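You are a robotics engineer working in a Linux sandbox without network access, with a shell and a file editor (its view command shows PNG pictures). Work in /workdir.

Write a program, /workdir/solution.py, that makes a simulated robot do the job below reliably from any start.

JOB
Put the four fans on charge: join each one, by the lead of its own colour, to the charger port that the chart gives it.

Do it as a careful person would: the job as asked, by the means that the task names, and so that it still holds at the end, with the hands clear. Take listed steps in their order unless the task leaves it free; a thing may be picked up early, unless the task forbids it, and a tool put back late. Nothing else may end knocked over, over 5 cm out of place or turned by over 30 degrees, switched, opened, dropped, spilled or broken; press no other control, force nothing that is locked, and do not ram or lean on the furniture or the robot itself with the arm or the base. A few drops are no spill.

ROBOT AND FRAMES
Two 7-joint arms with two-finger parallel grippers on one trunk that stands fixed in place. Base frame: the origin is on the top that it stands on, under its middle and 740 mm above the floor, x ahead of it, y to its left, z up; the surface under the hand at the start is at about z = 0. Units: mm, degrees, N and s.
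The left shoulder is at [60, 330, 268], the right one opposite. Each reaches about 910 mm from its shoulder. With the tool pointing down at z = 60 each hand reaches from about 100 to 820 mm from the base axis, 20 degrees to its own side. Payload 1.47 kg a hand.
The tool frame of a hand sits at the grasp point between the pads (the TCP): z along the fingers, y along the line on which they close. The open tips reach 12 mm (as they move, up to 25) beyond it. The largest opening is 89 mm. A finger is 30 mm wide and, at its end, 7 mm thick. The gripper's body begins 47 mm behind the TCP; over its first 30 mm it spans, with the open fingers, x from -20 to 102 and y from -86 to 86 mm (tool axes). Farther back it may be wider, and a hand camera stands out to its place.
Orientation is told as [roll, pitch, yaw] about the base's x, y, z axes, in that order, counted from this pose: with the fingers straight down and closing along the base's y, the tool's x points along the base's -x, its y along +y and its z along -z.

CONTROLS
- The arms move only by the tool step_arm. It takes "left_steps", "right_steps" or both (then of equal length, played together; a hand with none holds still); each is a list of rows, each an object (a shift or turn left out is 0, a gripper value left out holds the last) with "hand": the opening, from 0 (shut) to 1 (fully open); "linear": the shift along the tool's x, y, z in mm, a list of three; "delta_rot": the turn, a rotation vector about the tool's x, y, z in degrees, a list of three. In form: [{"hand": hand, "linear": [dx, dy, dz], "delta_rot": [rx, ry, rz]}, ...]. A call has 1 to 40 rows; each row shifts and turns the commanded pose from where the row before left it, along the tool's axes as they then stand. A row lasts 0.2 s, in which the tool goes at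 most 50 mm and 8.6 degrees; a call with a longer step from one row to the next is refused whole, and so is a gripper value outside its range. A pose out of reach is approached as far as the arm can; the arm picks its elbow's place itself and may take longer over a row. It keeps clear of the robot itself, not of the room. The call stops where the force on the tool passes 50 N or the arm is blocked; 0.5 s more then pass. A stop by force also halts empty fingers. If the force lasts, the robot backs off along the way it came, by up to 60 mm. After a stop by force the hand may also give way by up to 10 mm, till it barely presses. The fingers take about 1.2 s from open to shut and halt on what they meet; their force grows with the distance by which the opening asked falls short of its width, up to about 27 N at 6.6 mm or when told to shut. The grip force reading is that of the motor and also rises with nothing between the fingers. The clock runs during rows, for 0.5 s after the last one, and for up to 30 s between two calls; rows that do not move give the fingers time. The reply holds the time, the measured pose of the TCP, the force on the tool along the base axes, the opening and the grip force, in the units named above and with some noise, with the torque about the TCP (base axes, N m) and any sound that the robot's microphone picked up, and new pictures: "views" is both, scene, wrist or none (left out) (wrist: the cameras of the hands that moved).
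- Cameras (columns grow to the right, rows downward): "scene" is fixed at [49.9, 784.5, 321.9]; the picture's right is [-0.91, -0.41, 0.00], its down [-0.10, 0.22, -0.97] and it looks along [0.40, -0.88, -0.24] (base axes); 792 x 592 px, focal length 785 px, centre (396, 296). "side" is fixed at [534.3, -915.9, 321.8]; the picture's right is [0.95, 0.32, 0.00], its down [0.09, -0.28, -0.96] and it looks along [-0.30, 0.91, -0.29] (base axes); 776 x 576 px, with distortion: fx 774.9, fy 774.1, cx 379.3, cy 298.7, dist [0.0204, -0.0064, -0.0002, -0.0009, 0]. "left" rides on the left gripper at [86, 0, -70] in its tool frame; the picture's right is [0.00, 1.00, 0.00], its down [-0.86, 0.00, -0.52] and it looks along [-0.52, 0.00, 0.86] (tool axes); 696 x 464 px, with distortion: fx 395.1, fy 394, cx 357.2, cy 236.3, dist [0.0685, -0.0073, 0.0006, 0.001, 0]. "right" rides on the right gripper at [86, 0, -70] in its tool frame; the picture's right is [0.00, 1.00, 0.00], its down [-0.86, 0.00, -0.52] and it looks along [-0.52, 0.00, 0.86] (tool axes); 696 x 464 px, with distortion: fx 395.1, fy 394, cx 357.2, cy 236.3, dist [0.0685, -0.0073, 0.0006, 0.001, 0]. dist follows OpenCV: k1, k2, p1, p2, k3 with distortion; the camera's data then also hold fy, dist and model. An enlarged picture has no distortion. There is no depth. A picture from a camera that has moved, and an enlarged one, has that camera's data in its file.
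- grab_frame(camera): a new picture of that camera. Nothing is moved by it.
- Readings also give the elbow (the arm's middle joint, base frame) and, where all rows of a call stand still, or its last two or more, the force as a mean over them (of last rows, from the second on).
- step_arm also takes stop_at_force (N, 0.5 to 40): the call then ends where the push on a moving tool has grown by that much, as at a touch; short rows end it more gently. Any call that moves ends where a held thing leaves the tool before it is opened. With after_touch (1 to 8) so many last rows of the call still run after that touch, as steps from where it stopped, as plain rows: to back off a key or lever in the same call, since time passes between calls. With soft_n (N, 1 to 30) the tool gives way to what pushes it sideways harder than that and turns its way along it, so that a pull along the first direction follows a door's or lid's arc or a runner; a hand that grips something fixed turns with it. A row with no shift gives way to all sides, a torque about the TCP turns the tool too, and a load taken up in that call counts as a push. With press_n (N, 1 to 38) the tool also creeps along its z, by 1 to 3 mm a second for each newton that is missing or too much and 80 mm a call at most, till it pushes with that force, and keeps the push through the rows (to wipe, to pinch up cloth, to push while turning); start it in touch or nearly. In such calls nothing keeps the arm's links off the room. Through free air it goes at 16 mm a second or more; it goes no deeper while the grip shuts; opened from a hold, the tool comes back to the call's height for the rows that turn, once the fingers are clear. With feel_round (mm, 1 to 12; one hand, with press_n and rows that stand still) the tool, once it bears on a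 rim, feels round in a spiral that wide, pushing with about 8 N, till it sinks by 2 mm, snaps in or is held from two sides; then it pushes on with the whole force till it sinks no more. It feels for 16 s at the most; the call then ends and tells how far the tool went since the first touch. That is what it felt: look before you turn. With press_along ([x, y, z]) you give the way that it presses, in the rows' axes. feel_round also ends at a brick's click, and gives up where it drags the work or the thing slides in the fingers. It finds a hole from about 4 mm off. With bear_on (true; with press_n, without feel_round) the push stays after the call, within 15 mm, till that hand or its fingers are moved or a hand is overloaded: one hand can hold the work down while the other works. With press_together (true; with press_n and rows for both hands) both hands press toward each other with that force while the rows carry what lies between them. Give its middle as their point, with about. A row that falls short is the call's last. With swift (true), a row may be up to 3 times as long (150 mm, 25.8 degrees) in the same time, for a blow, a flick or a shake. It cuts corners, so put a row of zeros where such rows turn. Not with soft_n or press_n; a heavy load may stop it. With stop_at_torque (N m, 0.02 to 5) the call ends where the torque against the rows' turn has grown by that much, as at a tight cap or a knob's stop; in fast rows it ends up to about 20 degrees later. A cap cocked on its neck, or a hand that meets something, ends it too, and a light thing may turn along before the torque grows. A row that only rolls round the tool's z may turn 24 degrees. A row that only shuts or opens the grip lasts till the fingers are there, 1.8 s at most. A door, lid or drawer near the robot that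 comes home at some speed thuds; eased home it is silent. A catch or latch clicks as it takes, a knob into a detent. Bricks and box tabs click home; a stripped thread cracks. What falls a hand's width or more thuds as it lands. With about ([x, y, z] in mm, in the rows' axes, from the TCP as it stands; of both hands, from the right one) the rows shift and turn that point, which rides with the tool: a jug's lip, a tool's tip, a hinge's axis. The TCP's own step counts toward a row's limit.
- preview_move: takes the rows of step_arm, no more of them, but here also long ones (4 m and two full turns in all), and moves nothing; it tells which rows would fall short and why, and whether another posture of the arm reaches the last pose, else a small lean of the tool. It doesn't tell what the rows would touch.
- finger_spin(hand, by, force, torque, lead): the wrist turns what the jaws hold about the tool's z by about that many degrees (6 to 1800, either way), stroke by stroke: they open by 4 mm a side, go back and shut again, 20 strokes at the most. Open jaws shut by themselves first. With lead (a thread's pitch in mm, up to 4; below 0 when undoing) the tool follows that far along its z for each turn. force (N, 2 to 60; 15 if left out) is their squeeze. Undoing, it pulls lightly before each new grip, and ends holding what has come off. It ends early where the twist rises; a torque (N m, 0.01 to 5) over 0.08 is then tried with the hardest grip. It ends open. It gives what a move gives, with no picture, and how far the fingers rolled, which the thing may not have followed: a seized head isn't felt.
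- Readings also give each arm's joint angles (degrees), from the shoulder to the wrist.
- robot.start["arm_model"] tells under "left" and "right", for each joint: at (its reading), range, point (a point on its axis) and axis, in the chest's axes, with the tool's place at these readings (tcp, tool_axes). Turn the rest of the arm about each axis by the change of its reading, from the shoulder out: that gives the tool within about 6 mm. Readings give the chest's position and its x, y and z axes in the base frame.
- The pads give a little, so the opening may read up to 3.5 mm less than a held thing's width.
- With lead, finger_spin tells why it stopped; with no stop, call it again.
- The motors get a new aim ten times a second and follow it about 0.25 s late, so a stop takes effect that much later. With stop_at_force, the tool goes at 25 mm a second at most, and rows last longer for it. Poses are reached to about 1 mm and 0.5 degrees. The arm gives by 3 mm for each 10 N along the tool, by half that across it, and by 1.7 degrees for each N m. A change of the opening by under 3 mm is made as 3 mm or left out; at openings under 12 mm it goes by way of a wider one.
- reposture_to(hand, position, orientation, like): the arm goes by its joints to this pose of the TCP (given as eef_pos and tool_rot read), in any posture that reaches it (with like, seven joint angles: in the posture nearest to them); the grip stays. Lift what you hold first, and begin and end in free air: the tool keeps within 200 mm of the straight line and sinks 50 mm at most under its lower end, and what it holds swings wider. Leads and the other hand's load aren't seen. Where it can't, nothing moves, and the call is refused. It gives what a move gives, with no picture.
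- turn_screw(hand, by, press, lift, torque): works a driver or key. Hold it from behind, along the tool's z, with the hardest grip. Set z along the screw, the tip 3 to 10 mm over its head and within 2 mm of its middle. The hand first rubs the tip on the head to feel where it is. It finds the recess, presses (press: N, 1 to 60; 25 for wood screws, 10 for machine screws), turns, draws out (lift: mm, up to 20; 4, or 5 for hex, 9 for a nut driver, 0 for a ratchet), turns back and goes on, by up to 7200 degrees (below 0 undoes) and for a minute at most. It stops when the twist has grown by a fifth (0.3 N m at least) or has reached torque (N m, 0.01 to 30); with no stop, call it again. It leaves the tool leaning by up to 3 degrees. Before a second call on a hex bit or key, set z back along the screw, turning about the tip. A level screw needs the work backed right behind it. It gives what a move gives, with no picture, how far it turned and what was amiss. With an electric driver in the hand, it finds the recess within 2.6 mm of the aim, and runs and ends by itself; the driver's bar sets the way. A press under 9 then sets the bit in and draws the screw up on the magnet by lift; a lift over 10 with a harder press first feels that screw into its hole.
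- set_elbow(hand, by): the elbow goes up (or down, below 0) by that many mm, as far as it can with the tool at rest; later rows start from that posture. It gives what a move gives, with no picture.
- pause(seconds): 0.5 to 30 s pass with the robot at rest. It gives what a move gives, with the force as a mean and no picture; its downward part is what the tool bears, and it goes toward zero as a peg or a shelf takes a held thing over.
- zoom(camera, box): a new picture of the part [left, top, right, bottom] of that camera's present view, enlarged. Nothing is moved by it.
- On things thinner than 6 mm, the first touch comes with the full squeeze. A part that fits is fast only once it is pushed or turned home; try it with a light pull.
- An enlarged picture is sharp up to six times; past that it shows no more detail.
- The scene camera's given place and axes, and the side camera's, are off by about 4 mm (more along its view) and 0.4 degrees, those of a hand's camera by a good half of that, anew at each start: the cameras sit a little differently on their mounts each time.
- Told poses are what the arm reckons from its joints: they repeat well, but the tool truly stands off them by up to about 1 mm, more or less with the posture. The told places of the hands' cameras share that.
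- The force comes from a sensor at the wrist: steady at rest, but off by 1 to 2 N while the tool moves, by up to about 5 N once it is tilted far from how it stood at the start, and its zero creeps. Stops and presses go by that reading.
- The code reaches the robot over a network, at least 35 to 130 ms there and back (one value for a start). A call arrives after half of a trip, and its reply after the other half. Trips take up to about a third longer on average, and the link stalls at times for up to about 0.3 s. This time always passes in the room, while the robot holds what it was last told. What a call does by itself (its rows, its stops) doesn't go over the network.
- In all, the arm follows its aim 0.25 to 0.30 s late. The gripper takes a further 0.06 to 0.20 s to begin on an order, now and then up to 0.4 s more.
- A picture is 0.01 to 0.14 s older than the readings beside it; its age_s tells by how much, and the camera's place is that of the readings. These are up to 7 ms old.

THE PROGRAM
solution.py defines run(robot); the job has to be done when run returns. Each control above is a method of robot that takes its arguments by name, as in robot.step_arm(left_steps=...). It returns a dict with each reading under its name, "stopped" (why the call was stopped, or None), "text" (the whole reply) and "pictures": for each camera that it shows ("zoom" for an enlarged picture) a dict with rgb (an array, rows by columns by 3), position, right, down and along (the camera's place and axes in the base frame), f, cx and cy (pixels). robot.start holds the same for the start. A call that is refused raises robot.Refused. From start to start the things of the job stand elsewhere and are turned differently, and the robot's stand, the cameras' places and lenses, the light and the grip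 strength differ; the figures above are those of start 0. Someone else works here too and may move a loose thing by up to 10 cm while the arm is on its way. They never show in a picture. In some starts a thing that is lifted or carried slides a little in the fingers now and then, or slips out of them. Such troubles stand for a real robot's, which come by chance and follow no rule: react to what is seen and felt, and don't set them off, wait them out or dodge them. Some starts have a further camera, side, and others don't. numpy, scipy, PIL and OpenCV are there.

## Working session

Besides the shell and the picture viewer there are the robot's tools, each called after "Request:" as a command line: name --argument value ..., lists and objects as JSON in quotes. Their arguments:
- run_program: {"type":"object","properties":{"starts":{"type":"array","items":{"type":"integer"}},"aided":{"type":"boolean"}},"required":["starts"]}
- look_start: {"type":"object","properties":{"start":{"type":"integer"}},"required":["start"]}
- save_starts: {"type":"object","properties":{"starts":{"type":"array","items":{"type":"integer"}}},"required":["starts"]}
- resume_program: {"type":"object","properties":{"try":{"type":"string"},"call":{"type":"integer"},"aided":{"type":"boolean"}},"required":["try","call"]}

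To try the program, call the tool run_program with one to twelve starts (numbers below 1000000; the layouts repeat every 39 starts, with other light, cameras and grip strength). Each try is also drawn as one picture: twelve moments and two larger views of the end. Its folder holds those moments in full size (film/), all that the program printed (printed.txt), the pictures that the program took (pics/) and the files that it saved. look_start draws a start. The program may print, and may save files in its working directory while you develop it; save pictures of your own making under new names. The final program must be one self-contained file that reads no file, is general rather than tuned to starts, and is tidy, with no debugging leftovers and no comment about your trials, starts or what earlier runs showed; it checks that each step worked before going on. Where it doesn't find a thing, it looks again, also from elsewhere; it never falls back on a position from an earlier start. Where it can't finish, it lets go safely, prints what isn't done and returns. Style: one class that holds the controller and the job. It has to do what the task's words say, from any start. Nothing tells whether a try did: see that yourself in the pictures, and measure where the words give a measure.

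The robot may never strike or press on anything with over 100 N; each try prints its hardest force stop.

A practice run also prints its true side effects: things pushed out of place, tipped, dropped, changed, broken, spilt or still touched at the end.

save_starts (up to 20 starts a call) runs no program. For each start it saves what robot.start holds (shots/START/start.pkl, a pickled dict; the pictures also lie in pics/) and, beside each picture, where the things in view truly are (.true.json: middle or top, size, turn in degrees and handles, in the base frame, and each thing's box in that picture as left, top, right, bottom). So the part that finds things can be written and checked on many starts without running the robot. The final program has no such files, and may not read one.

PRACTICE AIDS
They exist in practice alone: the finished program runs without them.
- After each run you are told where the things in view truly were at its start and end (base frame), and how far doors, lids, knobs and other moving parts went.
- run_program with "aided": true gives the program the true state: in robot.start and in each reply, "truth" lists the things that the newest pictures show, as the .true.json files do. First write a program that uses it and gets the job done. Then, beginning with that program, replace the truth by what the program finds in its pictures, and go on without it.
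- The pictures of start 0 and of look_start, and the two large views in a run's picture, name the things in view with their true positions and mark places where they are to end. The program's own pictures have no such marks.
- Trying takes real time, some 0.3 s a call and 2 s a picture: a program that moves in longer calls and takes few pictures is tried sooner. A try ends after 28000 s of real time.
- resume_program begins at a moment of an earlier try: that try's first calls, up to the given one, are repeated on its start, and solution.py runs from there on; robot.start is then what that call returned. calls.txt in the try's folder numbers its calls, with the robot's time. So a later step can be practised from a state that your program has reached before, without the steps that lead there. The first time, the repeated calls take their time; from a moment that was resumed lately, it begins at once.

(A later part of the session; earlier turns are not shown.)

```bash
cd /workdir; head -c 29000 src/d_job.py
```

```text
    # -----------------------------------------------------------------------------------------
    # Getting to know the bench

    def calibrate(self, hand):
        """Finds the camera's colour cast and its true place on the hand."""
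        images = [self.lens[hand].rgb]
        for x, y in ((330, 400), (250, 480), (330, 250)):
            view = self.look_at(hand, np.array([x, SIDE[hand] * y, 0.0]), 450)
            if view is None:
                continue
            images.append(view.rgb)
            lens = fitted_lens(changed(self.lens[hand], rgb=np.max(images, 0)))
            if lens is not None:
                self.lens[hand], self.gains[hand] = lens, white_balance(images)
                log("mount", hand, lens.place, np.degrees(turn_between(np.eye(3), lens.axes)), self.gains[hand])  # DEBUG
                return
        raise Setback(f"the {hand} camera's place could not be checked")

    def survey(self, colours, charger):
        """Finds the fans of these colours and, if asked, the charger; so it knows each plug's socket."""
        colours = list(colours)
        for x, y in ((440, 90), (440, -90), (330, 90), (330, -90), (500, 220), (500, -220), (380, 280), (380, -280)):
            view = self.look_at(hand_near((x, y)), np.array([x, y, 0.0]), 500, slant=np.radians(20))
            if view is None:
                continue
            if charger and (ports := find_ports(view)):
                self.ports, charger = ports, False
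            found = {colour: fan for colour in colours if (fan := find_fan(view, colour))}
            self.fans.update(found)
            colours = [colour for colour in colours if colour not in found]
            log("survey", x, y, self.ports and self.ports[0].place, {c: (f.place, np.degrees(heading_of(f.axes[:, 0])).round(1)) for c, f in found.items()})  # DEBUG
            if not colours and not charger:
                break
        else:
            raise Setback("the charger and the four fans were not all found")
        self.chart = self.chart or self.find_chart()
        for colour, fan in self.fans.items():
            self.sockets[colour, "small"] = fan
            self.sockets[colour, "large"] = changed(self.ports[self.chart.ports[colour] - 1], colour=colour)
        self.furniture = furniture_solids(self.fans.values(), self.ports, self.chart)
        self.known_seats.clear()

    def find_chart(self):
        """Reads the chart that stands behind the fans."""
        middle = np.mean([fan.place for fan in self.fans.values()], 0) * [1, 1, 0]
        heading = heading_of(sum(fan.axes[:, 0] for fan in self.fans.values()))
        for back, aside, slant in ((135, 0, 58), (135, 90, 50), (135, -90, 50), (220, 0, 58), (135, 0, 40)):
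            foot = middle + upright(heading) @ [back, aside, 0]
            view = self.look_at(hand_near(foot), foot - chart_axes(heading)[:, 1] * 190, 440, [heading], np.radians(slant))
            chart = view and read_chart(view, foot, heading)
            log("chart", chart)  # DEBUG
            if chart:
                return chart
        raise Setback("the chart could not be read")

    def look_over(self, hand, x, y):
        """A picture of the bench around this point; close to the robot, the camera looks back at it."""
        heading, slant = (0, 8) if x > 150 else (180, 28)
        return self.look_at(hand, np.array([x, y, 0.0]), 400, np.radians(heading + np.array([0, 25, -25])), np.radians(slant))

    def in_plain_view(self, view, points):
        """Whether no obstacle stands between the camera and each of these points of the bench."""
        sights = at_height(view, points[..., None, :], np.arange(5.0, 80, 8)[:, None])
        return distance_to(self.obstacles(), sights).min(-1) > 1

    def loose_plugs(self, view, key, middle, half):
        """The plugs of the key's colour that lie in plain view on the bench."""
        kinds = [kind for colour, kind in (key, other_end(key)) if (colour, kind) not in self.seated]
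        return [plug for plug in find_plugs(view, key[0], kinds, middle, half) if self.in_plain_view(view, body_middle(plug))]

    def search(self, key):
        """Looks over the bench from one place after another until it sees the plug; or None."""
        colour, kind = key
        side = np.sign(self.fans[colour].place[1] - np.mean([fan.place[1] for fan in self.fans.values()]))
        spots = [(x, y * sign) for sign in (side, -side)
                 for x, y in ((330, 330), (190, 170), (190, 480), (60, 170), (60, 490), (520, 400), (330, 90))]
        if key in self.last_seen:
            x, y, _ = self.last_seen[key]
            spots[:0] = [(max(x + ahead, 190), y + aside) for ahead, aside in ((60, 0), (120, 90), (120, -90))]
        doubtful, traces = [], [self.sockets[key].place[None]]
        for x, y in spots:
            view = self.look_over(hand_near((x, y)), x, y)
            if view is None:
                continue
            plugs = self.loose_plugs(view, key, seen_middle(view, 0), (380, 400))
            for plug in plugs: log("   seen", plug.colour, plug.kind, plug.flat, plug.place, np.degrees(heading_of(plug.axes[:, 0])), plug.all)  # DEBUG
            others = [plug for plug in plugs if plug.kind != kind and plug.support > 0.75]
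            if others:
                self.last_seen[other_end(key)] = others[0].place
            told_apart = others or other_end(key) in self.seated
            plug = max((plug for plug in plugs if plug.kind == kind and (plug.flat or told_apart)),
                       key=lambda plug: plug.support, default=None)
            if plug and (plug.support > 0.75 or any(np.linalg.norm(plug.place - place) < 6 for place in doubtful)):
                self.last_seen[key] = plug.place
                self.other_leads = coloured_points(view, set(COLOURS) - {colour})
                return plug
            doubtful += [plug.place] if plug else []
            points = coloured_points(view, [colour])
            traces.append(points[self.in_plain_view(view, points)])
        traces = np.vstack(traces)
        far = np.linalg.norm(traces - self.sockets[other_end(key)].place, axis=1)
        near = np.linalg.norm(traces - (doubtful or [self.last_seen.get(key, np.inf)])[-1], axis=1)
        self.last_seen[key] = traces[near.argmin() if near.min() < 60 else np.argsort(far)[int(0.98 * len(far))]]
        return None

    def pieces_of_lead(self, key):
        """Places where the plug's lead can be pinched, near the plug and away from other leads."""
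        end = self.last_seen[key]
        hand, middle = hand_near(end), np.array([max(end[0] + 80, 200), end[1], 0.0])
        views = [self.look_over(hand, middle[0] + x, middle[1] + y) for x, y in ((0, 0), (80, 0), (30, -100 * SIDE[hand]))]
        views = [view for view in views if view]
        points = lead_points(views, key[0], middle, self.fans[key[0]]) if len(views) > 1 else []
        if len(points) < 20:
            return []
        self.other_leads = coloured_points(views[0], set(COLOURS) - {key[0]})
        pieces = [piece for piece in cord_pieces(points, end) if 20 < piece.along < 260]
        log("   pieces", len(points), end, [(body_middle(p).round(), round(p.along), round(np.degrees(heading_of(p.axes[:, 0])))) for p in pieces])  # DEBUG
        return sorted(pieces, key=lambda piece: abs(piece.along - 45) + 12 * max(14 - self.apart_from_leads(body_middle(piece)), 0))

    def apart_from_leads(self, points):
        return cKDTree(self.other_leads[:, :2]).query(points[..., :2])[0]

    def went_wrong(self, thing):
        """Whether an earlier attempt at a thing in this place came to nothing."""
        return any(np.linalg.norm(body_middle(thing) - place) < 8 for place in self.mishaps)

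    # -----------------------------------------------------------------------------------------
    # Picking up and laying down

    def seat_postures(self, hand, plug, grip):
        """For both ways round, the postures from which the plug goes straight down into its socket."""
        key = plug.colour, plug.kind
        case = hand, key, plug.flat, grip.tilt, frozenset(self.seated)
        if case not in self.known_seats:
            tools = seated_tools(self.sockets[key], changed(plug, **vars(inverted(grip))))
            self.known_seats[case] = [
                self.postures(hand, raised(tool, SOCKET_HOVER), plug.across + 9, SOCKET_HOVER, alone=True)
                if self.hand_room(tool.place, tool.axes, plug.across) > 0 else NO_POSTURES for tool in tools]
        return self.known_seats[case]

    def pick_options(self, thing, for_socket):
        """Hands, grips and postures that pick the thing, if asked so that it can go in; the cheapest first."""
        options = []
        for hand in HANDS:
            for rank, grip in enumerate(seating_grips(thing) if for_socket else carrying_grips(thing)):
                seats, seat_costs = joined(self.seat_postures(hand, thing, grip)) if for_socket else NO_POSTURES
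                if for_socket and not len(seats):
                    continue
                picks, costs = self.postures(hand, raised(compose(thing, grip), PICK_HOVER),
                                             thing.across + 8, PICK_HOVER, alone=True)
                costs = costs + (0.25 if for_socket else 0.1) * rank + max(0, -SIDE[hand] * thing.place[1]) / 200
                onward = [None] * len(picks)
                if for_socket:
                    further = seat_costs + self.effort(picks[:, None], seats)
                    costs, onward = costs + further.min(1), seats[further.argmin(1)]
                options += [Record(cost=costs[i], hand=hand, grip=grip, pick=picks[i], seat=onward[i])
                            for i in np.argsort(costs)[:6]]
        return sorted(options, key=lambda option: option.cost)

    def pick_plans(self, thing, for_socket):
        """The options to pick the thing that have a route on to the socket, if one is needed."""
        for option in self.pick_options(thing, for_socket)[:40]:
            if not for_socket or self.route(option.hand, option.pick, option.seat, thing.across + 1, alone=True):
                log("   plan", option.hand, np.degrees(option.grip.tilt), option.cost, np.degrees(option.pick).round(), for_socket and np.degrees(option.seat).round())  # DEBUG
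                yield option

    def side_view(self, hand, point):
        """A close picture of the point between the fingers from a little aside, if there is room; or None."""
        now = self.pose(hand)
        for aside in (40, -40, 25, -25):
            goal, opening = shifted(now, [0, aside, 0]), 1.45 * abs(aside) + 16
            room = self.hand_room(np.array([now.place, goal.place]), now.axes, opening)
            if room.min() > 0 and self.in_straight_reach(hand, [goal])[0]:
                before = self.opening(hand)
                self.set_opening(hand, opening)
                self.glide(hand, goal, step=20)
                view = self.close_up(hand, point, 36)
                self.glide(hand, now, step=20)
                self.set_opening(hand, before)
                return view
        return None

    def look_again(self, hand, key, thing):
        """The thing as it lies now: a plug and its neck are looked at from close by, and from two sides."""
        if thing.along:
            return neck_of(self.look_again(hand, key, thing.plug)) if thing.plug else thing
        view = self.close_up(hand, body_middle(thing), 36)
        fits = [fit_lying(view, thing)] + self.loose_plugs(view, key, body_middle(thing), (50, 50))
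        seen = max((fit for fit in fits if fit.kind == thing.kind), key=lambda fit: fit.support)
        log("   lying", seen.flat, seen.support, seen.place)  # DEBUG
        if seen.support > 0.4 and (aside := self.side_view(hand, body_middle(seen))):
            seen = fit_askew([view, aside], seen)
            t = self.truth.get(f"{seen.kind} {seen.colour} plug")  # DEBUG
            log("   stereo", *seen.raw, t and (90 - t["tilt"], t["centre"][2]))  # DEBUG
        log("   close", seen.kind, seen.flat, seen.place, np.degrees(heading_of(seen.axes[:, 0])), np.degrees(seen.axes[2, 0]), seen.support)  # DEBUG
        if seen.support < 0.6:
            raise Awkward("it did not lie where it had been seen")
        self.last_seen[key] = seen.place
        return seen

    def hover_over(self, key, thing, for_socket):
        """Brings a hand over the thing; tells the plan that it follows, and the thing as it lies now."""
        for _ in range(4):
            for plan in islice(self.pick_plans(thing, for_socket), 6):
                self.go_home(other_hand(plan.hand))
                self.set_opening(plan.hand, thing.across + 18)
                if self.travel(plan.hand, plan.pick[None], np.zeros(1)):
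                    break
            else:
                raise Awkward("no hand can take it where it lies")
            planned, thing = thing, self.look_again(plan.hand, key, thing)
            if (thing.flat == planned.flat and np.linalg.norm(thing.place - planned.place) < 5
                    and thing.axes[:, 0] @ planned.axes[:, 0] > 0.995):
                return plan, thing
        raise Awkward("it did not lie still")

    def straddle(self, hand, grasp, opening, deeper):
        """Lowers the open fingers until they touch; tells how far they stay above the grasp."""
        self.set_opening(hand, opening)
        if not (self.settle(hand, raised(grasp, 18)) or self.glide(hand, raised(grasp, 5), step=4, stop_at_force=6)):
            self.glide(hand, raised(grasp, -deeper), step=1, stop_at_force=4)
        miss = self.pose(hand).place - grasp.place
        log("   touch", miss, self.force(hand))  # DEBUG
        return miss[2] if np.linalg.norm(miss[:2]) < 3 else np.inf

    def take(self, key, thing, for_socket=False):
        """Pinches a plug or a piece of its lead and lifts it; if asked, so that it can go into its socket."""
        plan, thing = self.hover_over(key, thing, for_socket)
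        hand, grasp = plan.hand, compose(thing, plan.grip)
        hover, posture = self.pose(hand), self.joints(hand)
        roughly_seen = thing.along and not thing.plug
        roomy = roughly_seen and self.hand_room(grasp.place, grasp.axes, 22) > 0 and self.apart_from_leads(body_middle(thing)) > 12
        above = self.straddle(hand, grasp, 22 if roomy else thing.across + 8, 12 if roughly_seen else 5)
        reached = above < (5.0 if roughly_seen else 3.8)
        if reached:
            self.lift(hand, 1.5)
            self.set_opening(hand, 0)
            log("   shut", self.pose(hand).place - grasp.place, self.force(hand), self.opening(hand))  # DEBUG
        if not (reached and thing.across - 2.3 < self.opening(hand) < thing.across + 1.5):
            self.picture(hand)  # DEBUG
            if reached:
                self.set_opening(hand, max(thing.across, self.opening(hand)) + 8)
            self.glide(hand, hover, step=15)
            raise Awkward("the fingers did not close on it" if reached else "something lay in the fingers' way")
        place = self.in_tool(hand, thing).place * [1, 0, 1]
        self.held = changed(thing, key=key, hand=hand, place=place, axes=plan.grip.axes.T, grip=plan.grip, posture=posture)
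        self.lift(hand, PICK_HOVER if for_socket else 22, step=20)

    def check_hold(self):
        """Measures anew how far along and to the side the plug sits in the fingers."""
        hand, guess = self.held.hand, self.held
        view = self.in_tool(hand, self.close_up(hand, body_middle(compose(self.pose(hand), guess)), 28))
        fit = fit_plug([view], guess, [5, 2, 0.05, 0.002, 0.002, 0.005], [6, 3, 1.5, 0.8, 0.6])
        t = self.truth.get(f"{guess.kind} {guess.colour} plug")  # DEBUG
        log("   tight", compose(inverted(guess), fit).place, fit.support, t and (compose(inverted(compose(self.pose(hand), fit)), Record(place=np.array(t["centre"]), axes=np.eye(3))).place, t["tilt"]))  # DEBUG
        if fit.support > 0.35:
            self.held = fit

    def free_spots(self):
        """Where to move the hand so that the plug comes to lie well, with the plug there; the best first.

        A plug that is drawn by its lead trails straight behind the hand.
        """
        held, anchor, now = self.held, self.anchor(self.held.key), self.pose(self.held.hand)
        xs, ys = grid((210, 540), 30)
        middles = np.stack([xs + 340, ys, 0 * xs], -1).reshape(-1, 3)
        spots = []
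        for heading in np.radians(np.arange(0, 360, 20)):
            plug = lying_plug(*held.key, held.flat, np.zeros(3), heading)
            tools = [compose(plug, grip) for grip in seating_grips(plug)[::2]]
            room = np.minimum(np.max([self.hand_room(middles + tool.place + UP * 3, tool.axes, 30) for tool in tools], 0),
                              distance_to(self.obstacles(), middles + plug.place) - 20)
            if held.along:
                rest = changed(now, place=-level(heading) * (held.along - BODY_LENGTH / 2))
                trail = (self.last_seen[held.key] - middles) * [1, 1, 0]
                usable = trail @ level(heading) > np.maximum(0.95 * np.linalg.norm(trail, axis=1), 40)
            else:
                rest = compose(plug, inverted(held))
                usable = self.hand_room(middles + rest.place, rest.axes, held.across + 9) > 0
            places = (middles + rest.place) * [1, 1, 0] + UP * now.place[2]
            usable &= places[:, 0] > 60
            natural = level(np.pi)
            if anchor is not None:
                reach = max(SLACK_REACH - held.along, np.linalg.norm(now.place - anchor))
                usable &= np.linalg.norm(places - anchor, axis=1) < reach
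                natural = unit((middles - anchor) * [1, 1, 0])
            costs = (np.linalg.norm(places - now.place, axis=1) / 250 - 0.7 * natural @ level(heading)
                     + 0.3 * np.linalg.norm(turn_between(now.axes, rest.axes)) + np.maximum(40 - room, 0) / 25
                     + np.maximum(35 - self.apart_from_leads(middles), 0) / 20 + self.random.uniform(0, 0.3, len(room)))
            spots += [(costs[i], changed(rest, place=places[i]), changed(plug, place=plug.place + middles[i]))
                      for i in np.flatnonzero(usable & (room > 5))]
        spots = [spot[1:] for spot in sorted(spots, key=lambda spot: spot[0])[:400]]
        return list(compress(spots, self.in_straight_reach(held.hand, [tool for tool, _ in spots]))) if spots else []

    def hardship(self, plug):
        """What it costs at the worst to take a plug to its socket, if it turns a little as it is let go."""
        worst = 0.0
        for twist in (0.0, 0.3, -0.3):
            options = self.pick_options(changed(plug, axes=upright(twist) @ plug.axes), True)
            if not options and not twist:
                return np.inf
            worst = max(worst, options[0].cost if options else 9.0)
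        return worst

    def best_spot(self):
        """The hand's pose and the plug's at a free spot from which it goes to its socket easily, or None."""
        tried = []
        for tool, plug in self.free_spots():
            if not any(np.linalg.norm(plug.place - other.place) < 65 and plug.axes[:, 0] @ other.axes[:, 0] > 0.9
                       for _, _, other in tried):
                tried.append((self.hardship(plug), tool, plug))
                if tried[-1][0] < EASY_COST or len(tried) == 14:
                    break
        log("   spots", np.array([t[0] for t in tried]))  # DEBUG
        return min(tried, key=lambda spot: spot[0])[1:] if tried else None

    def lay_down(self):
        """Moves what is held, low over the bench, to a free spot and lets it go there."""
        held, hand = self.held, self.held.hand
        spot = self.best_spot()
        if spot is None:
            self.lift(hand, 50)
            spot = self.best_spot()
        if spot:
            tool, plug = spot
            log("   lay", plug.place, np.degrees(heading_of(plug.axes[:, 0])), tool.place)  # DEBUG
            self.glide(hand, tool, step=5, stop_at_force=5)
            self.last_seen[held.key] = plug.place
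            log("   laid", self.pose(hand).place - tool.place, self.force(hand))  # DEBUG
        now = self.pose(hand)
        drops = np.arange(0.0, 400, 3)
        blocked = self.hand_room(now.place - np.outer(drops, UP), now.axes, held.across + 9) < 0
        self.glide(hand, raised(now, -min(drops[blocked].min(initial=400), now.place[2])), step=3, stop_at_force=4)
        self.lift(hand, 1.5)
        self.let_go(0, PICK_HOVER)

    def let_go(self, back, up):
        """Opens the fingers, draws them back along themselves and lifts the hand."""
        held, self.held = self.held, None
        self.set_opening(held.hand, held.across + 9)
        withdrawn = shifted(self.pose(held.hand), [0, 0, -back])
        self.glide(held.hand, withdrawn, step=15)
        self.glide(held.hand, raised(withdrawn, up), step=25)

    # -----------------------------------------------------------------------------------------
    # Putting a plug in

    def over(self, socket, height, offset=(0.0, 0.0)):
        """The tool's pose that has the held plug so high over its home, turned as it is now.

        The offset is given aside and along the camera's depth.
        """
        axes, held = self.pose(self.held.hand).axes, shifted(self.held, [0, -offset[0], -offset[1]])
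        return raised(max(seated_tools(socket, held), key=lambda tool: np.trace(axes.T @ tool.axes)), height)

    def locate(self, socket):
        """The socket where the lines of sight to its slot meet; whether it was seen, and seen with no lead on it."""
        hand, sights, found, crossed, clear = self.held.hand, [], socket, False, False
        for height, aside in ((SOCKET_HOVER, 0), (40, 0), (75, 25), (75, -25)):
            if self.glide(hand, shifted(self.over(found, height), [0, aside, 0]), stop_at_force=10):
                return changed(socket, seen=False, crossed=False)
            reach = 4 if any(sight.support > 0.85 for sight in sights) else 12
            view = self.close_up(hand, found.place, reach + 12)
            slot = find_slot(view, found, reach)
            covered = lead_lies_on(view, slot or found)
            crossed, clear = crossed or covered, clear or bool(slot and slot.support > 0.85 and not covered)
            log("   slot", slot and (slot.place, np.degrees(heading_of(slot.axes[:, 0])).round(1), slot.contrast.round(2), slot.support.round(2)), covered)  # DEBUG
            if slot:
                sights.append(changed(slot, ray=unit(slot.place - view.place)))
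                best = max(sights, key=lambda sight: sight.support)
                sights = [sight for sight in sights if np.linalg.norm(sight.place - best.place) < 3]
                found = changed(slot if slot.support > 0.85 else found, place=meeting_point(sights, socket.place))
            if clear and sum(sight.support for sight in sights) > 1.65:
                break
        log("   socket", found.place, crossed and not clear)  # DEBUG
        self.glide(hand, self.over(found, 40), stop_at_force=10)
        return changed(found, seen=bool(sights), crossed=crossed and not clear)

    def sweep(self, socket, angle):
        """Draws the plug's nose just over the slot along this line, to push off a lead that lies on it."""
        hand, skim = self.held.hand, self.over(socket, PLUGS[socket.kind].nose)

        def free_run(way):
            runs = np.arange(0.0, 32, 2)
            shifts = runs[:, None] * way
            room = np.minimum(self.hand_room(skim.place + shifts + UP, skim.axes, self.held.across),
                              distance_to(self.obstacles(), socket.place + shifts + UP * 9) - 7)
            return max(runs[room < 0].min(initial=32) - 2, 0)

        way = max(level(angle), -level(angle), key=free_run)
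        start = changed(skim, place=skim.place - way * min(free_run(-way), 12))
        self.settle(hand, raised(start, 10))
        touched = self.glide(hand, raised(start, -2.5), step=1, stop_at_force=2.5)
        height = self.pose(hand).place[2] - skim.place[2] + 1.0 if touched else 1.0
        self.glide(hand, raised(start, height), still=2)
        self.glide(hand, changed(skim, place=skim.place + way * free_run(way) + UP * height), step=3, stop_at_force=4)
        log("   sweep", np.degrees(heading_of(way)), free_run(-way), free_run(way), touched, height, self.pose(hand).place - skim.place, self.force(hand))  # DEBUG
        self.lift(hand, 12)

    def feed(self, depth, unloaded):
        """Moves the held plug down by so much while giving way sideways; tells the push on it then."""
        hand, now = self.held.hand, self.pose(self.held.hand)
        give = np.clip(0.2 * (self.force(hand) - unloaded), -0.7, 0.7)
        self.glide(hand, changed(now, place=now.place + [give[0], give[1], -depth]), still=2)
        log("      feed", depth, self.pose(hand).place - self.aim.place, self.force(hand) - unloaded, "SNAP" * self.heard("snap"))  # DEBUG
        return (self.force(hand) - unloaded)[2]

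    def ease_off(self, unloaded, height=-np.inf):
        """Draws the hand back until it hardly pushes and is above the height; tells the push that is left."""
        hand = self.held.hand
        push = (self.force(hand) - unloaded)[2]
        for _ in range(20):
            if push < 1.5 and self.pose(hand).place[2] > height:
                break
            push = self.feed(-np.clip(0.3 * push, 2.0 if np.isfinite(height) else 1.0, 4.0), unloaded)
        return push

    def press_home(self, unloaded):
        """Takes a plug that has caught in its socket short of home higher up, and pushes it the rest of the way."""
        hand = self.held.hand
        for limit in (4.0, SEATING_FORCE + 6):
            for _ in range(14):
                if self.feed(1.5, unloaded) > limit or self.heard("snap"):
                    break
            snapped = self.heard("snap")
            self.ease_off(unloaded)
            if snapped:
                return
            self.set_opening(hand, self.held.across + 4)
            self.lift(hand, 3)
            self.set_opening(hand, 0)
        self.jammed.add(self.held.key)

    def push(self, socket, offset, height, rim_error):
        """Feels from this height over the rim whether the nose enters, and if so pushes it home.

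        A socket yields under the nose and its rim does not. Tells whether the plug is in, whether
        something lay in its way, and how high over the rim it first met anything.
        """
        hand, rim = self.held.hand, self.over(socket, PLUGS[socket.kind].nose, offset)
        self.aim = self.over(socket, 0)  # DEBUG
        if self.settle(hand, raised(rim, height)):
            return False, True, height
        unloaded, pushes, heights, snapped = self.force(hand), [0.0], [height], False
        log("   push", offset, self.pose(hand).place - self.aim.place)  # DEBUG

        def height_at(push):
            return np.interp(push, np.maximum.accumulate(pushes), heights)

        while not snapped and pushes[-1] < SEATING_FORCE and heights[-1] > -15 and len(pushes) < 45:
            firm = max(pushes) > PROBING_FORCE
            if firm and (height_at(2.0) - height_at(PROBING_FORCE) < 1.0 or height_at(2.0) > rim_error):
                break
            pushes.append(self.feed(2.0 if firm or heights[-1] > 3 and max(pushes) < 1 else 1.0, unloaded))
            heights.append(self.pose(hand).place[2] - rim.place[2])
            snapped = self.heard("snap")
        met, stiff = height_at(2.0), max(pushes) >= SEATING_FORCE
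        left = self.ease_off(unloaded, -np.inf if snapped else rim.place[2] + max(met, 0) + 1)
        log("   pushed", offset, snapped, met, met - height_at(PROBING_FORCE), max(pushes), heights[-1], self.pose(hand).place - self.aim.place, left)  # DEBUG
        caught = not snapped and max(pushes) > 14 and left < -1.0
        if caught:
            self.press_home(unloaded)
        return snapped or caught, met > rim_error or stiff and met - heights[-1] > 2.5, met

    def seat(self, socket, rim_error):
        """Feels for the slot around where it was seen; tells whether the plug is in, or else was blocked."""
        hand, height = self.held.hand, 6.0
        for probe in PROBES + [0, self.depth_error[hand]]:
            is_in, blocked, met = self.push(socket, probe, height, rim_error)
            if is_in:
                found = (self.pose(hand).place - self.over(socket, 0).place) @ compose(self.pose(hand), self.held).axes[:, 2]
                self.depth_error[hand] += 0.6 * np.clip(found - self.depth_error[hand], -2, 2)
                log("   depth", found, self.depth_error)  # DEBUG
            if is_in or blocked:
                return is_in
            height = max(met, 0) + 2
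        self.picture(hand)  # DEBUG
        raise Setback("it did not find its way in")

    def insert(self, key):
        """Takes the held plug
```

```bash
cd /workdir; tail -c +28950 src/d_job.py; cat src/b_see.py; cat e4.py ed.sh build.sh
```

```text
f insert(self, key):
        """Takes the held plug to its socket, clears that if need be, pushes the plug home and lets go."""
        held, hand = self.held, self.held.hand
        self.check_hold()
        if not self.travel(hand, *joined(self.seat_postures(hand, held, held.grip))):
            raise Setback("its socket could not be reached")
        for swept in range(MOST_SWEEPS + 1):
            socket = self.locate(self.sockets[key])
            if socket.seen and (swept == MOST_SWEEPS or not socket.crossed):
                self.check_hold()
                if self.seat(socket, 1.2 + 0.6 * swept):
                    self.sockets[key] = socket
                    self.seated.add(key)
                    return self.let_go(55, 65)
            if swept == MOST_SWEEPS or not (socket.seen or socket.crossed):
                break
            for angle in (45, 135):
                self.sweep(socket, heading_of(socket.axes[:, 0]) + np.radians(angle + 45 * swept))
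        if socket.seen:
            raise Setback("something lay on its socket")
        self.put_back()
        self.survey([key[0]] if key[1] == "small" else [], charger=key[1] == "large")
        raise Setback("its socket was not where it had been")

    def put_back(self):
        """Takes the held plug back to where it was picked, and lays it down near there."""
        hand = self.held.hand
        self.lift(hand, max(170 - self.pose(hand).place[2], 0))
        self.travel(hand, self.held.posture[None], np.zeros(1))
        self.lay_down()

    # -----------------------------------------------------------------------------------------
    # The job

    def bring_out(self, key, plug):
        """Lays a plug that lies awkwardly or out of sight elsewhere, taking it by any grip or by its lead."""
        def things():
            if plug:
                yield from (plug, neck_of(plug))
            yield from self.pieces_of_lead(key)

        for thing in things():
            if not self.went_wrong(thing):
                self.mishaps.append(body_middle(thing))
                with suppress(Awkward):
                    self.take(key, thing)
                    return self.lay_down()
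        self.mishaps.clear()

    def connect(self, key):
        """Makes one attempt to put the plug into its socket."""
        plug = self.search(key)
        try:
            if plug is None:
                raise Awkward("it was not found")
            self.take(key, plug, for_socket=True)
        except Awkward as why:
            log("   awkward", why)  # DEBUG
            self.bring_out(key, plug)
            raise
        self.insert(key)

    def inspect(self):
        """Looks at the sockets, and counts a plug as loose again if its slot is bare."""
        self.popped = False
        middle = np.mean([socket.place for socket in self.sockets.values()], 0)
        for aside in (60, -60):
            point = middle + [70, aside, 0]
            hand = hand_near(point)
            if self.look_at(hand, point, 420, slant=np.radians(20)) is None:
                continue
            for key in sorted(self.seated):
                view = self.close_up(hand, self.sockets[key].place, 30)
                slot = find_slot(view, self.sockets[key], 4)
                log("   inspect", key, slot and (slot.contrast, slot.support))  # DEBUG
                if slot and slot.support > 0.85:
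                    self.seated.remove(key)

    def ways_in(self, key, seated):
        """How many hands can easily put the plug in while these others are in their sockets."""
        self.seated, before = seated, self.seated
        plug = lying_plug(*key, True, np.zeros(3), 0.0)
        count = sum(any((joined(self.seat_postures(hand, plug, grip))[1] < EASY_COST).any() for grip in seating_grips(plug))
                    for hand in HANDS)
        self.seated = before
        return count

    def order_of_leads(self):
        """The colours in their order: first those that the other plugs would hem in, then the inner fans."""
        middle = np.mean([fan.place for fan in self.fans.values()], 0)
        hemmed_in = {key[0] for key in self.sockets
                     if (count := self.ways_in(key, set(self.sockets) - {key})) < len(HANDS) and count < self.ways_in(key, set())}
        return sorted(COLOURS, key=lambda colour: (colour not in hemmed_in, np.linalg.norm(self.fans[colour].place - middle)))

    def connect_all(self, setbacks):
        """Joins lead after lead, each at its fan first; a stubborn plug has to wait for the others."""
        order = self.order_of_leads()
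        log("order", order)  # DEBUG
        while True:
            keys = [key for key in self.sockets if key not in self.seated and len(setbacks[key]) < MOST_ATTEMPTS]
            if not keys:
                return
            key = min(keys, key=lambda key: (len(setbacks[key]) // 4, order.index(key[0]), key[1] == "large"))
            log("==", key, self.calls, self.state["time"], time.process_time())  # DEBUG
            try:
                self.connect(key)
                setbacks[key].append("it came out again")
            except Setback as why:
                log("SETBACK", key, why)  # DEBUG
                setbacks[key].append(str(why))
                with suppress(Setback):
                    if self.held:
                        self.put_back()
            if self.popped or len(self.seated) == len(self.sockets):
                self.inspect()

    def run(self):
        setbacks = {(colour, kind): [] for colour in COLOURS for kind in PLUGS}
        try:
            for hand in HANDS:
                self.calibrate(hand)
            self.survey(COLOURS, charger=True)
            self.connect_all(setbacks)
        except Setback as why:
            print(f"Stopped: {why}.")
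        except TimeoutError:  # DEBUG
            return print("TIMEOUT", [(c[0] + k[0], (c, k) in self.seated, [w[:18] for w in r]) for (c, k), r in setbacks.items() if len(r) > 1 or (c, k) not in self.seated])  # DEBUG
        for hand in HANDS:
            self.go_home(hand)
        for (colour, kind), reasons in setbacks.items():
            if (colour, kind) not in self.seated:
                print(f"Not done: the {kind} {colour} plug is not in its socket; {(reasons or ['it was not tried'])[-1]}.")
            elif (colour, kind) in self.jammed:
                print(f"Not done: the {kind} {colour} plug is caught in its socket short of home.")
        if len(self.seated - self.jammed) == len(setbacks):
            print("All four fans are on charge.")
        print([(c[0] + k[0], r[:-1]) for (c, k), r in setbacks.items() if len(r) > 1])  # DEBUG


def run(robot):
    FanCharging(robot).run()


# ---------------------------------------------------------------------------------------------
# Pictures

def as_view(picture):
    """A picture with its camera, as the robot tells it."""
    axes = frame(picture["right"], picture["along"])
    return Record(rgb=picture["rgb"].astype(np.float32) / 255, axes=axes,
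                  place=np.array(picture["position"], float),
                  focal=np.array([picture["f"], picture.get("fy", picture["f"])]),
                  centre=np.array([picture["cx"], picture["cy"]]),
                  dist=np.array(picture.get("dist", np.zeros(5)), float))


def project(view, points):
    local = (points - view.place) @ view.axes
    depth = np.maximum(local[..., 2], 1.0)
    x, y = np.clip(local[..., 0] / depth, -1.8, 1.8), np.clip(local[..., 1] / depth, -1.8, 1.8)
    k1, k2, p1, p2, k3 = view.dist
    square = x * x + y * y
    gain = 1 + square * (k1 + square * (k2 + square * k3))
    bent = np.stack([x * gain + 2 * p1 * x * y + p2 * (square + 2 * x * x),
                     y * gain + p1 * (square + 2 * y * y) + 2 * p2 * x * y], -1)
    return bent * view.focal + view.centre


def in_picture(view, pixels, border=0.0):
    size = np.array(view.rgb.shape[1::-1]) - 1
    return ((pixels >= border) & (pixels <= size - border)).all(-1)


def pixel_size(view, point):
    """How many mm a pixel covers at the point."""
    return max((point - view.place) @ view.axes[:, 2], 1.0) / view.focal[0]


def sample(image, pixels):
    """The image's values at a grid of pixels; zero outside."""
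    pixels = pixels.astype(np.float32)
    return cv2.remap(image, pixels[..., 0], pixels[..., 1], cv2.INTER_LINEAR)


def grid(half, step):
    """The x of a grid's columns and the y of its rows, each as a grid."""
    return np.meshgrid(*(np.arange(-round(h / step), round(h / step) + 1) * step for h in half))


def rectify(view, middle, axes, half, step):
    """The view laid flat on a plane, and its points: columns run along the axes' x, rows along y."""
    xs, ys = grid(half, step)
    points = middle + xs[..., None] * axes[:, 0] + ys[..., None] * axes[:, 1]
    blur = max(0.5 * step / pixel_size(view, middle), 0.6)
    return sample(cv2.GaussianBlur(view.rgb, (0, 0), blur), project(view, points)), points


def at_height(view, point, height):
    """Where the line of sight through the point has this height."""
    return view.place + (point - view.place) * (height - view.place[2]) / (point[..., 2:] - view.place[2])


def white_balance(images):
    """The gains that make the bright, nearly grey parts of the images grey."""
    pixels = np.concatenate([image.reshape(-1, 3) for image in images])
    top = pixels.max(1)
    grey = pixels[(top > 0.4) & (top < 0.97) & (pixels.min(1) > 0.8 * top)]
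    return np.median(grey[:, 1:2] / grey, axis=0) if len(grey) > 500 else np.ones(3, np.float32)


def tint(rgb, colour):
    """How far each pixel leans to the colour; it is linear, so blurred edges keep their place."""
    return rgb @ np.float32(COLOURS[colour].weights)


def colour_mask(rgb, colour):
    hue, saturation, value = cv2.split(cv2.cvtColor(rgb, cv2.COLOR_RGB2HSV))
    low, high = COLOURS[colour].hue
    return ((hue - low) % 360 < high - low) & (saturation > COLOURS[colour].saturation) & (value > 0.15)


def white_mask(rgb):
    top = rgb.max(-1)
    grey = (rgb.min(-1) > 0.8 * top) & (top > 0.25)
    return grey & (top > 0.6 * np.percentile(top[grey], 90)) if grey.any() else grey


def disc(radius):
    size = 2 * int(round(radius)) + 1
    return cv2.getStructuringElement(cv2.MORPH_ELLIPSE, (size, size))


def match_shape(mask, points, covers, reach, margin, headings):
    """The best place and heading of a flat shape on a rectified mask, and a score of at most 1.

    covers(x, y) tells the shape's footprint, which lies within the reach; around it, a band as
    wide as the margin has to be bare.
    """
    step = np.linalg.norm(points[0, 1] - points[0, 0])
    xs, ys = grid((reach + margin,) * 2, step)
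    best = Record(score=-np.inf)
    for heading in headings:
        cos, sin = np.cos(heading), np.sin(heading)
        inside = covers(xs * cos + ys * sin, ys * cos - xs * sin)
        band = cv2.dilate(inside.astype(np.uint8), disc(margin / step)).astype(bool) & ~inside
        weights = (inside / inside.sum() - band / band.sum()).astype(np.float32)
        scores = cv2.filter2D(mask.astype(np.float32), -1, weights, borderType=cv2.BORDER_CONSTANT)
        at = np.unravel_index(scores.argmax(), scores.shape)
        if scores[at] > best.score:
            best = Record(score=float(scores[at]), place=points[at], heading=heading)
    return best


def edge_offsets(signal, pixels, normals, reach):
    """How far along its normal from each pixel the signal falls most steeply, and how steeply."""
    steps = np.arange(-np.ceil(reach) - 2, np.ceil(reach) + 2.1, 0.5)
    profiles = sample(signal, pixels[:, None] + steps[:, None] * normals[:, None])
    fall = -gaussian_filter1d(profiles, 2.0, axis=1, order=1, mode="nearest")
    at = fall[:, 4:-4].argmax(1) + 4
    before, peak, after = (fall[np.arange(len(at)), at + i] for i in (-1, 0, 1))
    bend = np.minimum(before - 2 * peak + after, -1e-9)
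    return steps[at] + 0.5 * np.clip(0.5 * (before - after) / bend, -0.5, 0.5), peak


def fit_outline(views, signal_of, outline, place, axes, spread, reaches):
    """Moves a rigid model until its outline lies where the pictures' signal falls; tells its new pose.

    outline(eye) gives points of the outline as seen from the eye, each with a second point just
    beside it that has the model to its right; all in the model's frame. spread is how far the
    model may be off (three shifts, three turns) and the reaches (mm) narrow the search in turn.
    "support" is the share of the outline that has found an edge.
    """
    def pixels_of(view, local, change):
        return project(view, place + (change[:3] + local @ turn(change[3:]).T) @ axes.T)

    def misfit_in(view, signal, start, reach):
        local, beside = outline(((view.place - place) @ axes - start[:3]) @ turn(start[3:]))
        size = pixel_size(view, place + local.mean(0) @ axes.T)
        pixels = pixels_of(view, local, start)
        normals = unit(pixels_of(view, beside, start) - pixels) @ [[0, -1], [1, 0]]
        offsets, strength = edge_offsets(signal, pixels, normals, max(reach / size, 1.5))
        seen = in_picture(view, pixels, 3) & (strength > max(0.2 * np.percentile(strength, 75), 0.002))
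        targets, slack = pixels + offsets[:, None] * normals, max(reach / size / 4, 0.4)

        def misfit(change):
            misses = ((pixels_of(view, local, change) - targets) * normals).sum(1) / slack
            return np.where(seen, np.sign(misses) * np.sqrt(np.log1p(misses ** 2)), 2.0)
        return misfit

    signals = [cv2.GaussianBlur(signal_of(view.rgb), (0, 0), 0.7) for view in views]
    spread, change = np.array(spread, float), np.zeros(6)
    for reach in reaches:
        misfits = [misfit_in(view, signal, change, reach) for view, signal in zip(views, signals)]
        solved = least_squares(lambda scaled: np.concatenate([misfit(scaled * spread) for misfit in misfits] + [scaled]),
                               change / spread, method="lm")
        change = solved.x * spread
    support = (np.abs(solved.fun[:-6]) < 1.2).mean()
    return Record(place=place + axes @ change[:3], axes=axes @ turn(change[3:]), support=support)


def along_segments(starts, ends, spacing):
    """Points along the segments, and for each a point a little farther on."""
    points, beside = [], []
    for start, end in zip(starts, ends):
        count = max(int(np.linalg.norm(end - start) / spacing), 1)
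        points.append(start + (np.arange(count)[:, None] + 0.5) / count * (end - start))
        beside.append(points[-1] + 0.2 * unit(end - start))
    return np.vstack(points), np.vstack(beside)
def edit(p,*pairs):
    s=open(p).read()
    for a,b in pairs:
        assert s.count(a)==1,(s.count(a),a)
        s=s.replace(a,b)
    open(p,'w').write(s)
def between(p,start,end,new):
    s=open(p).read(); assert s.count(start)==1,(s.count(start),start); i=s.index(start); j=s.index(end,i+1)
    open(p,'w').write(s[:i]+new+s[j:])
A,B,B2,C,D=['src/'+n+'.py' for n in ('a_head','b_see','b2_things','c_move','d_job')]
#!/bin/sh
cp /tmp/ed.py ed_.py && python ed_.py && ./build.sh
#!/bin/sh
cd /workdir && cat src/a_head.py src/b_see.py src/b2_things.py src/c_move.py ${1:-src/d_job.py} > solution.py && python -m pyflakes solution.py 2>/dev/null; python -c "import solution"
```

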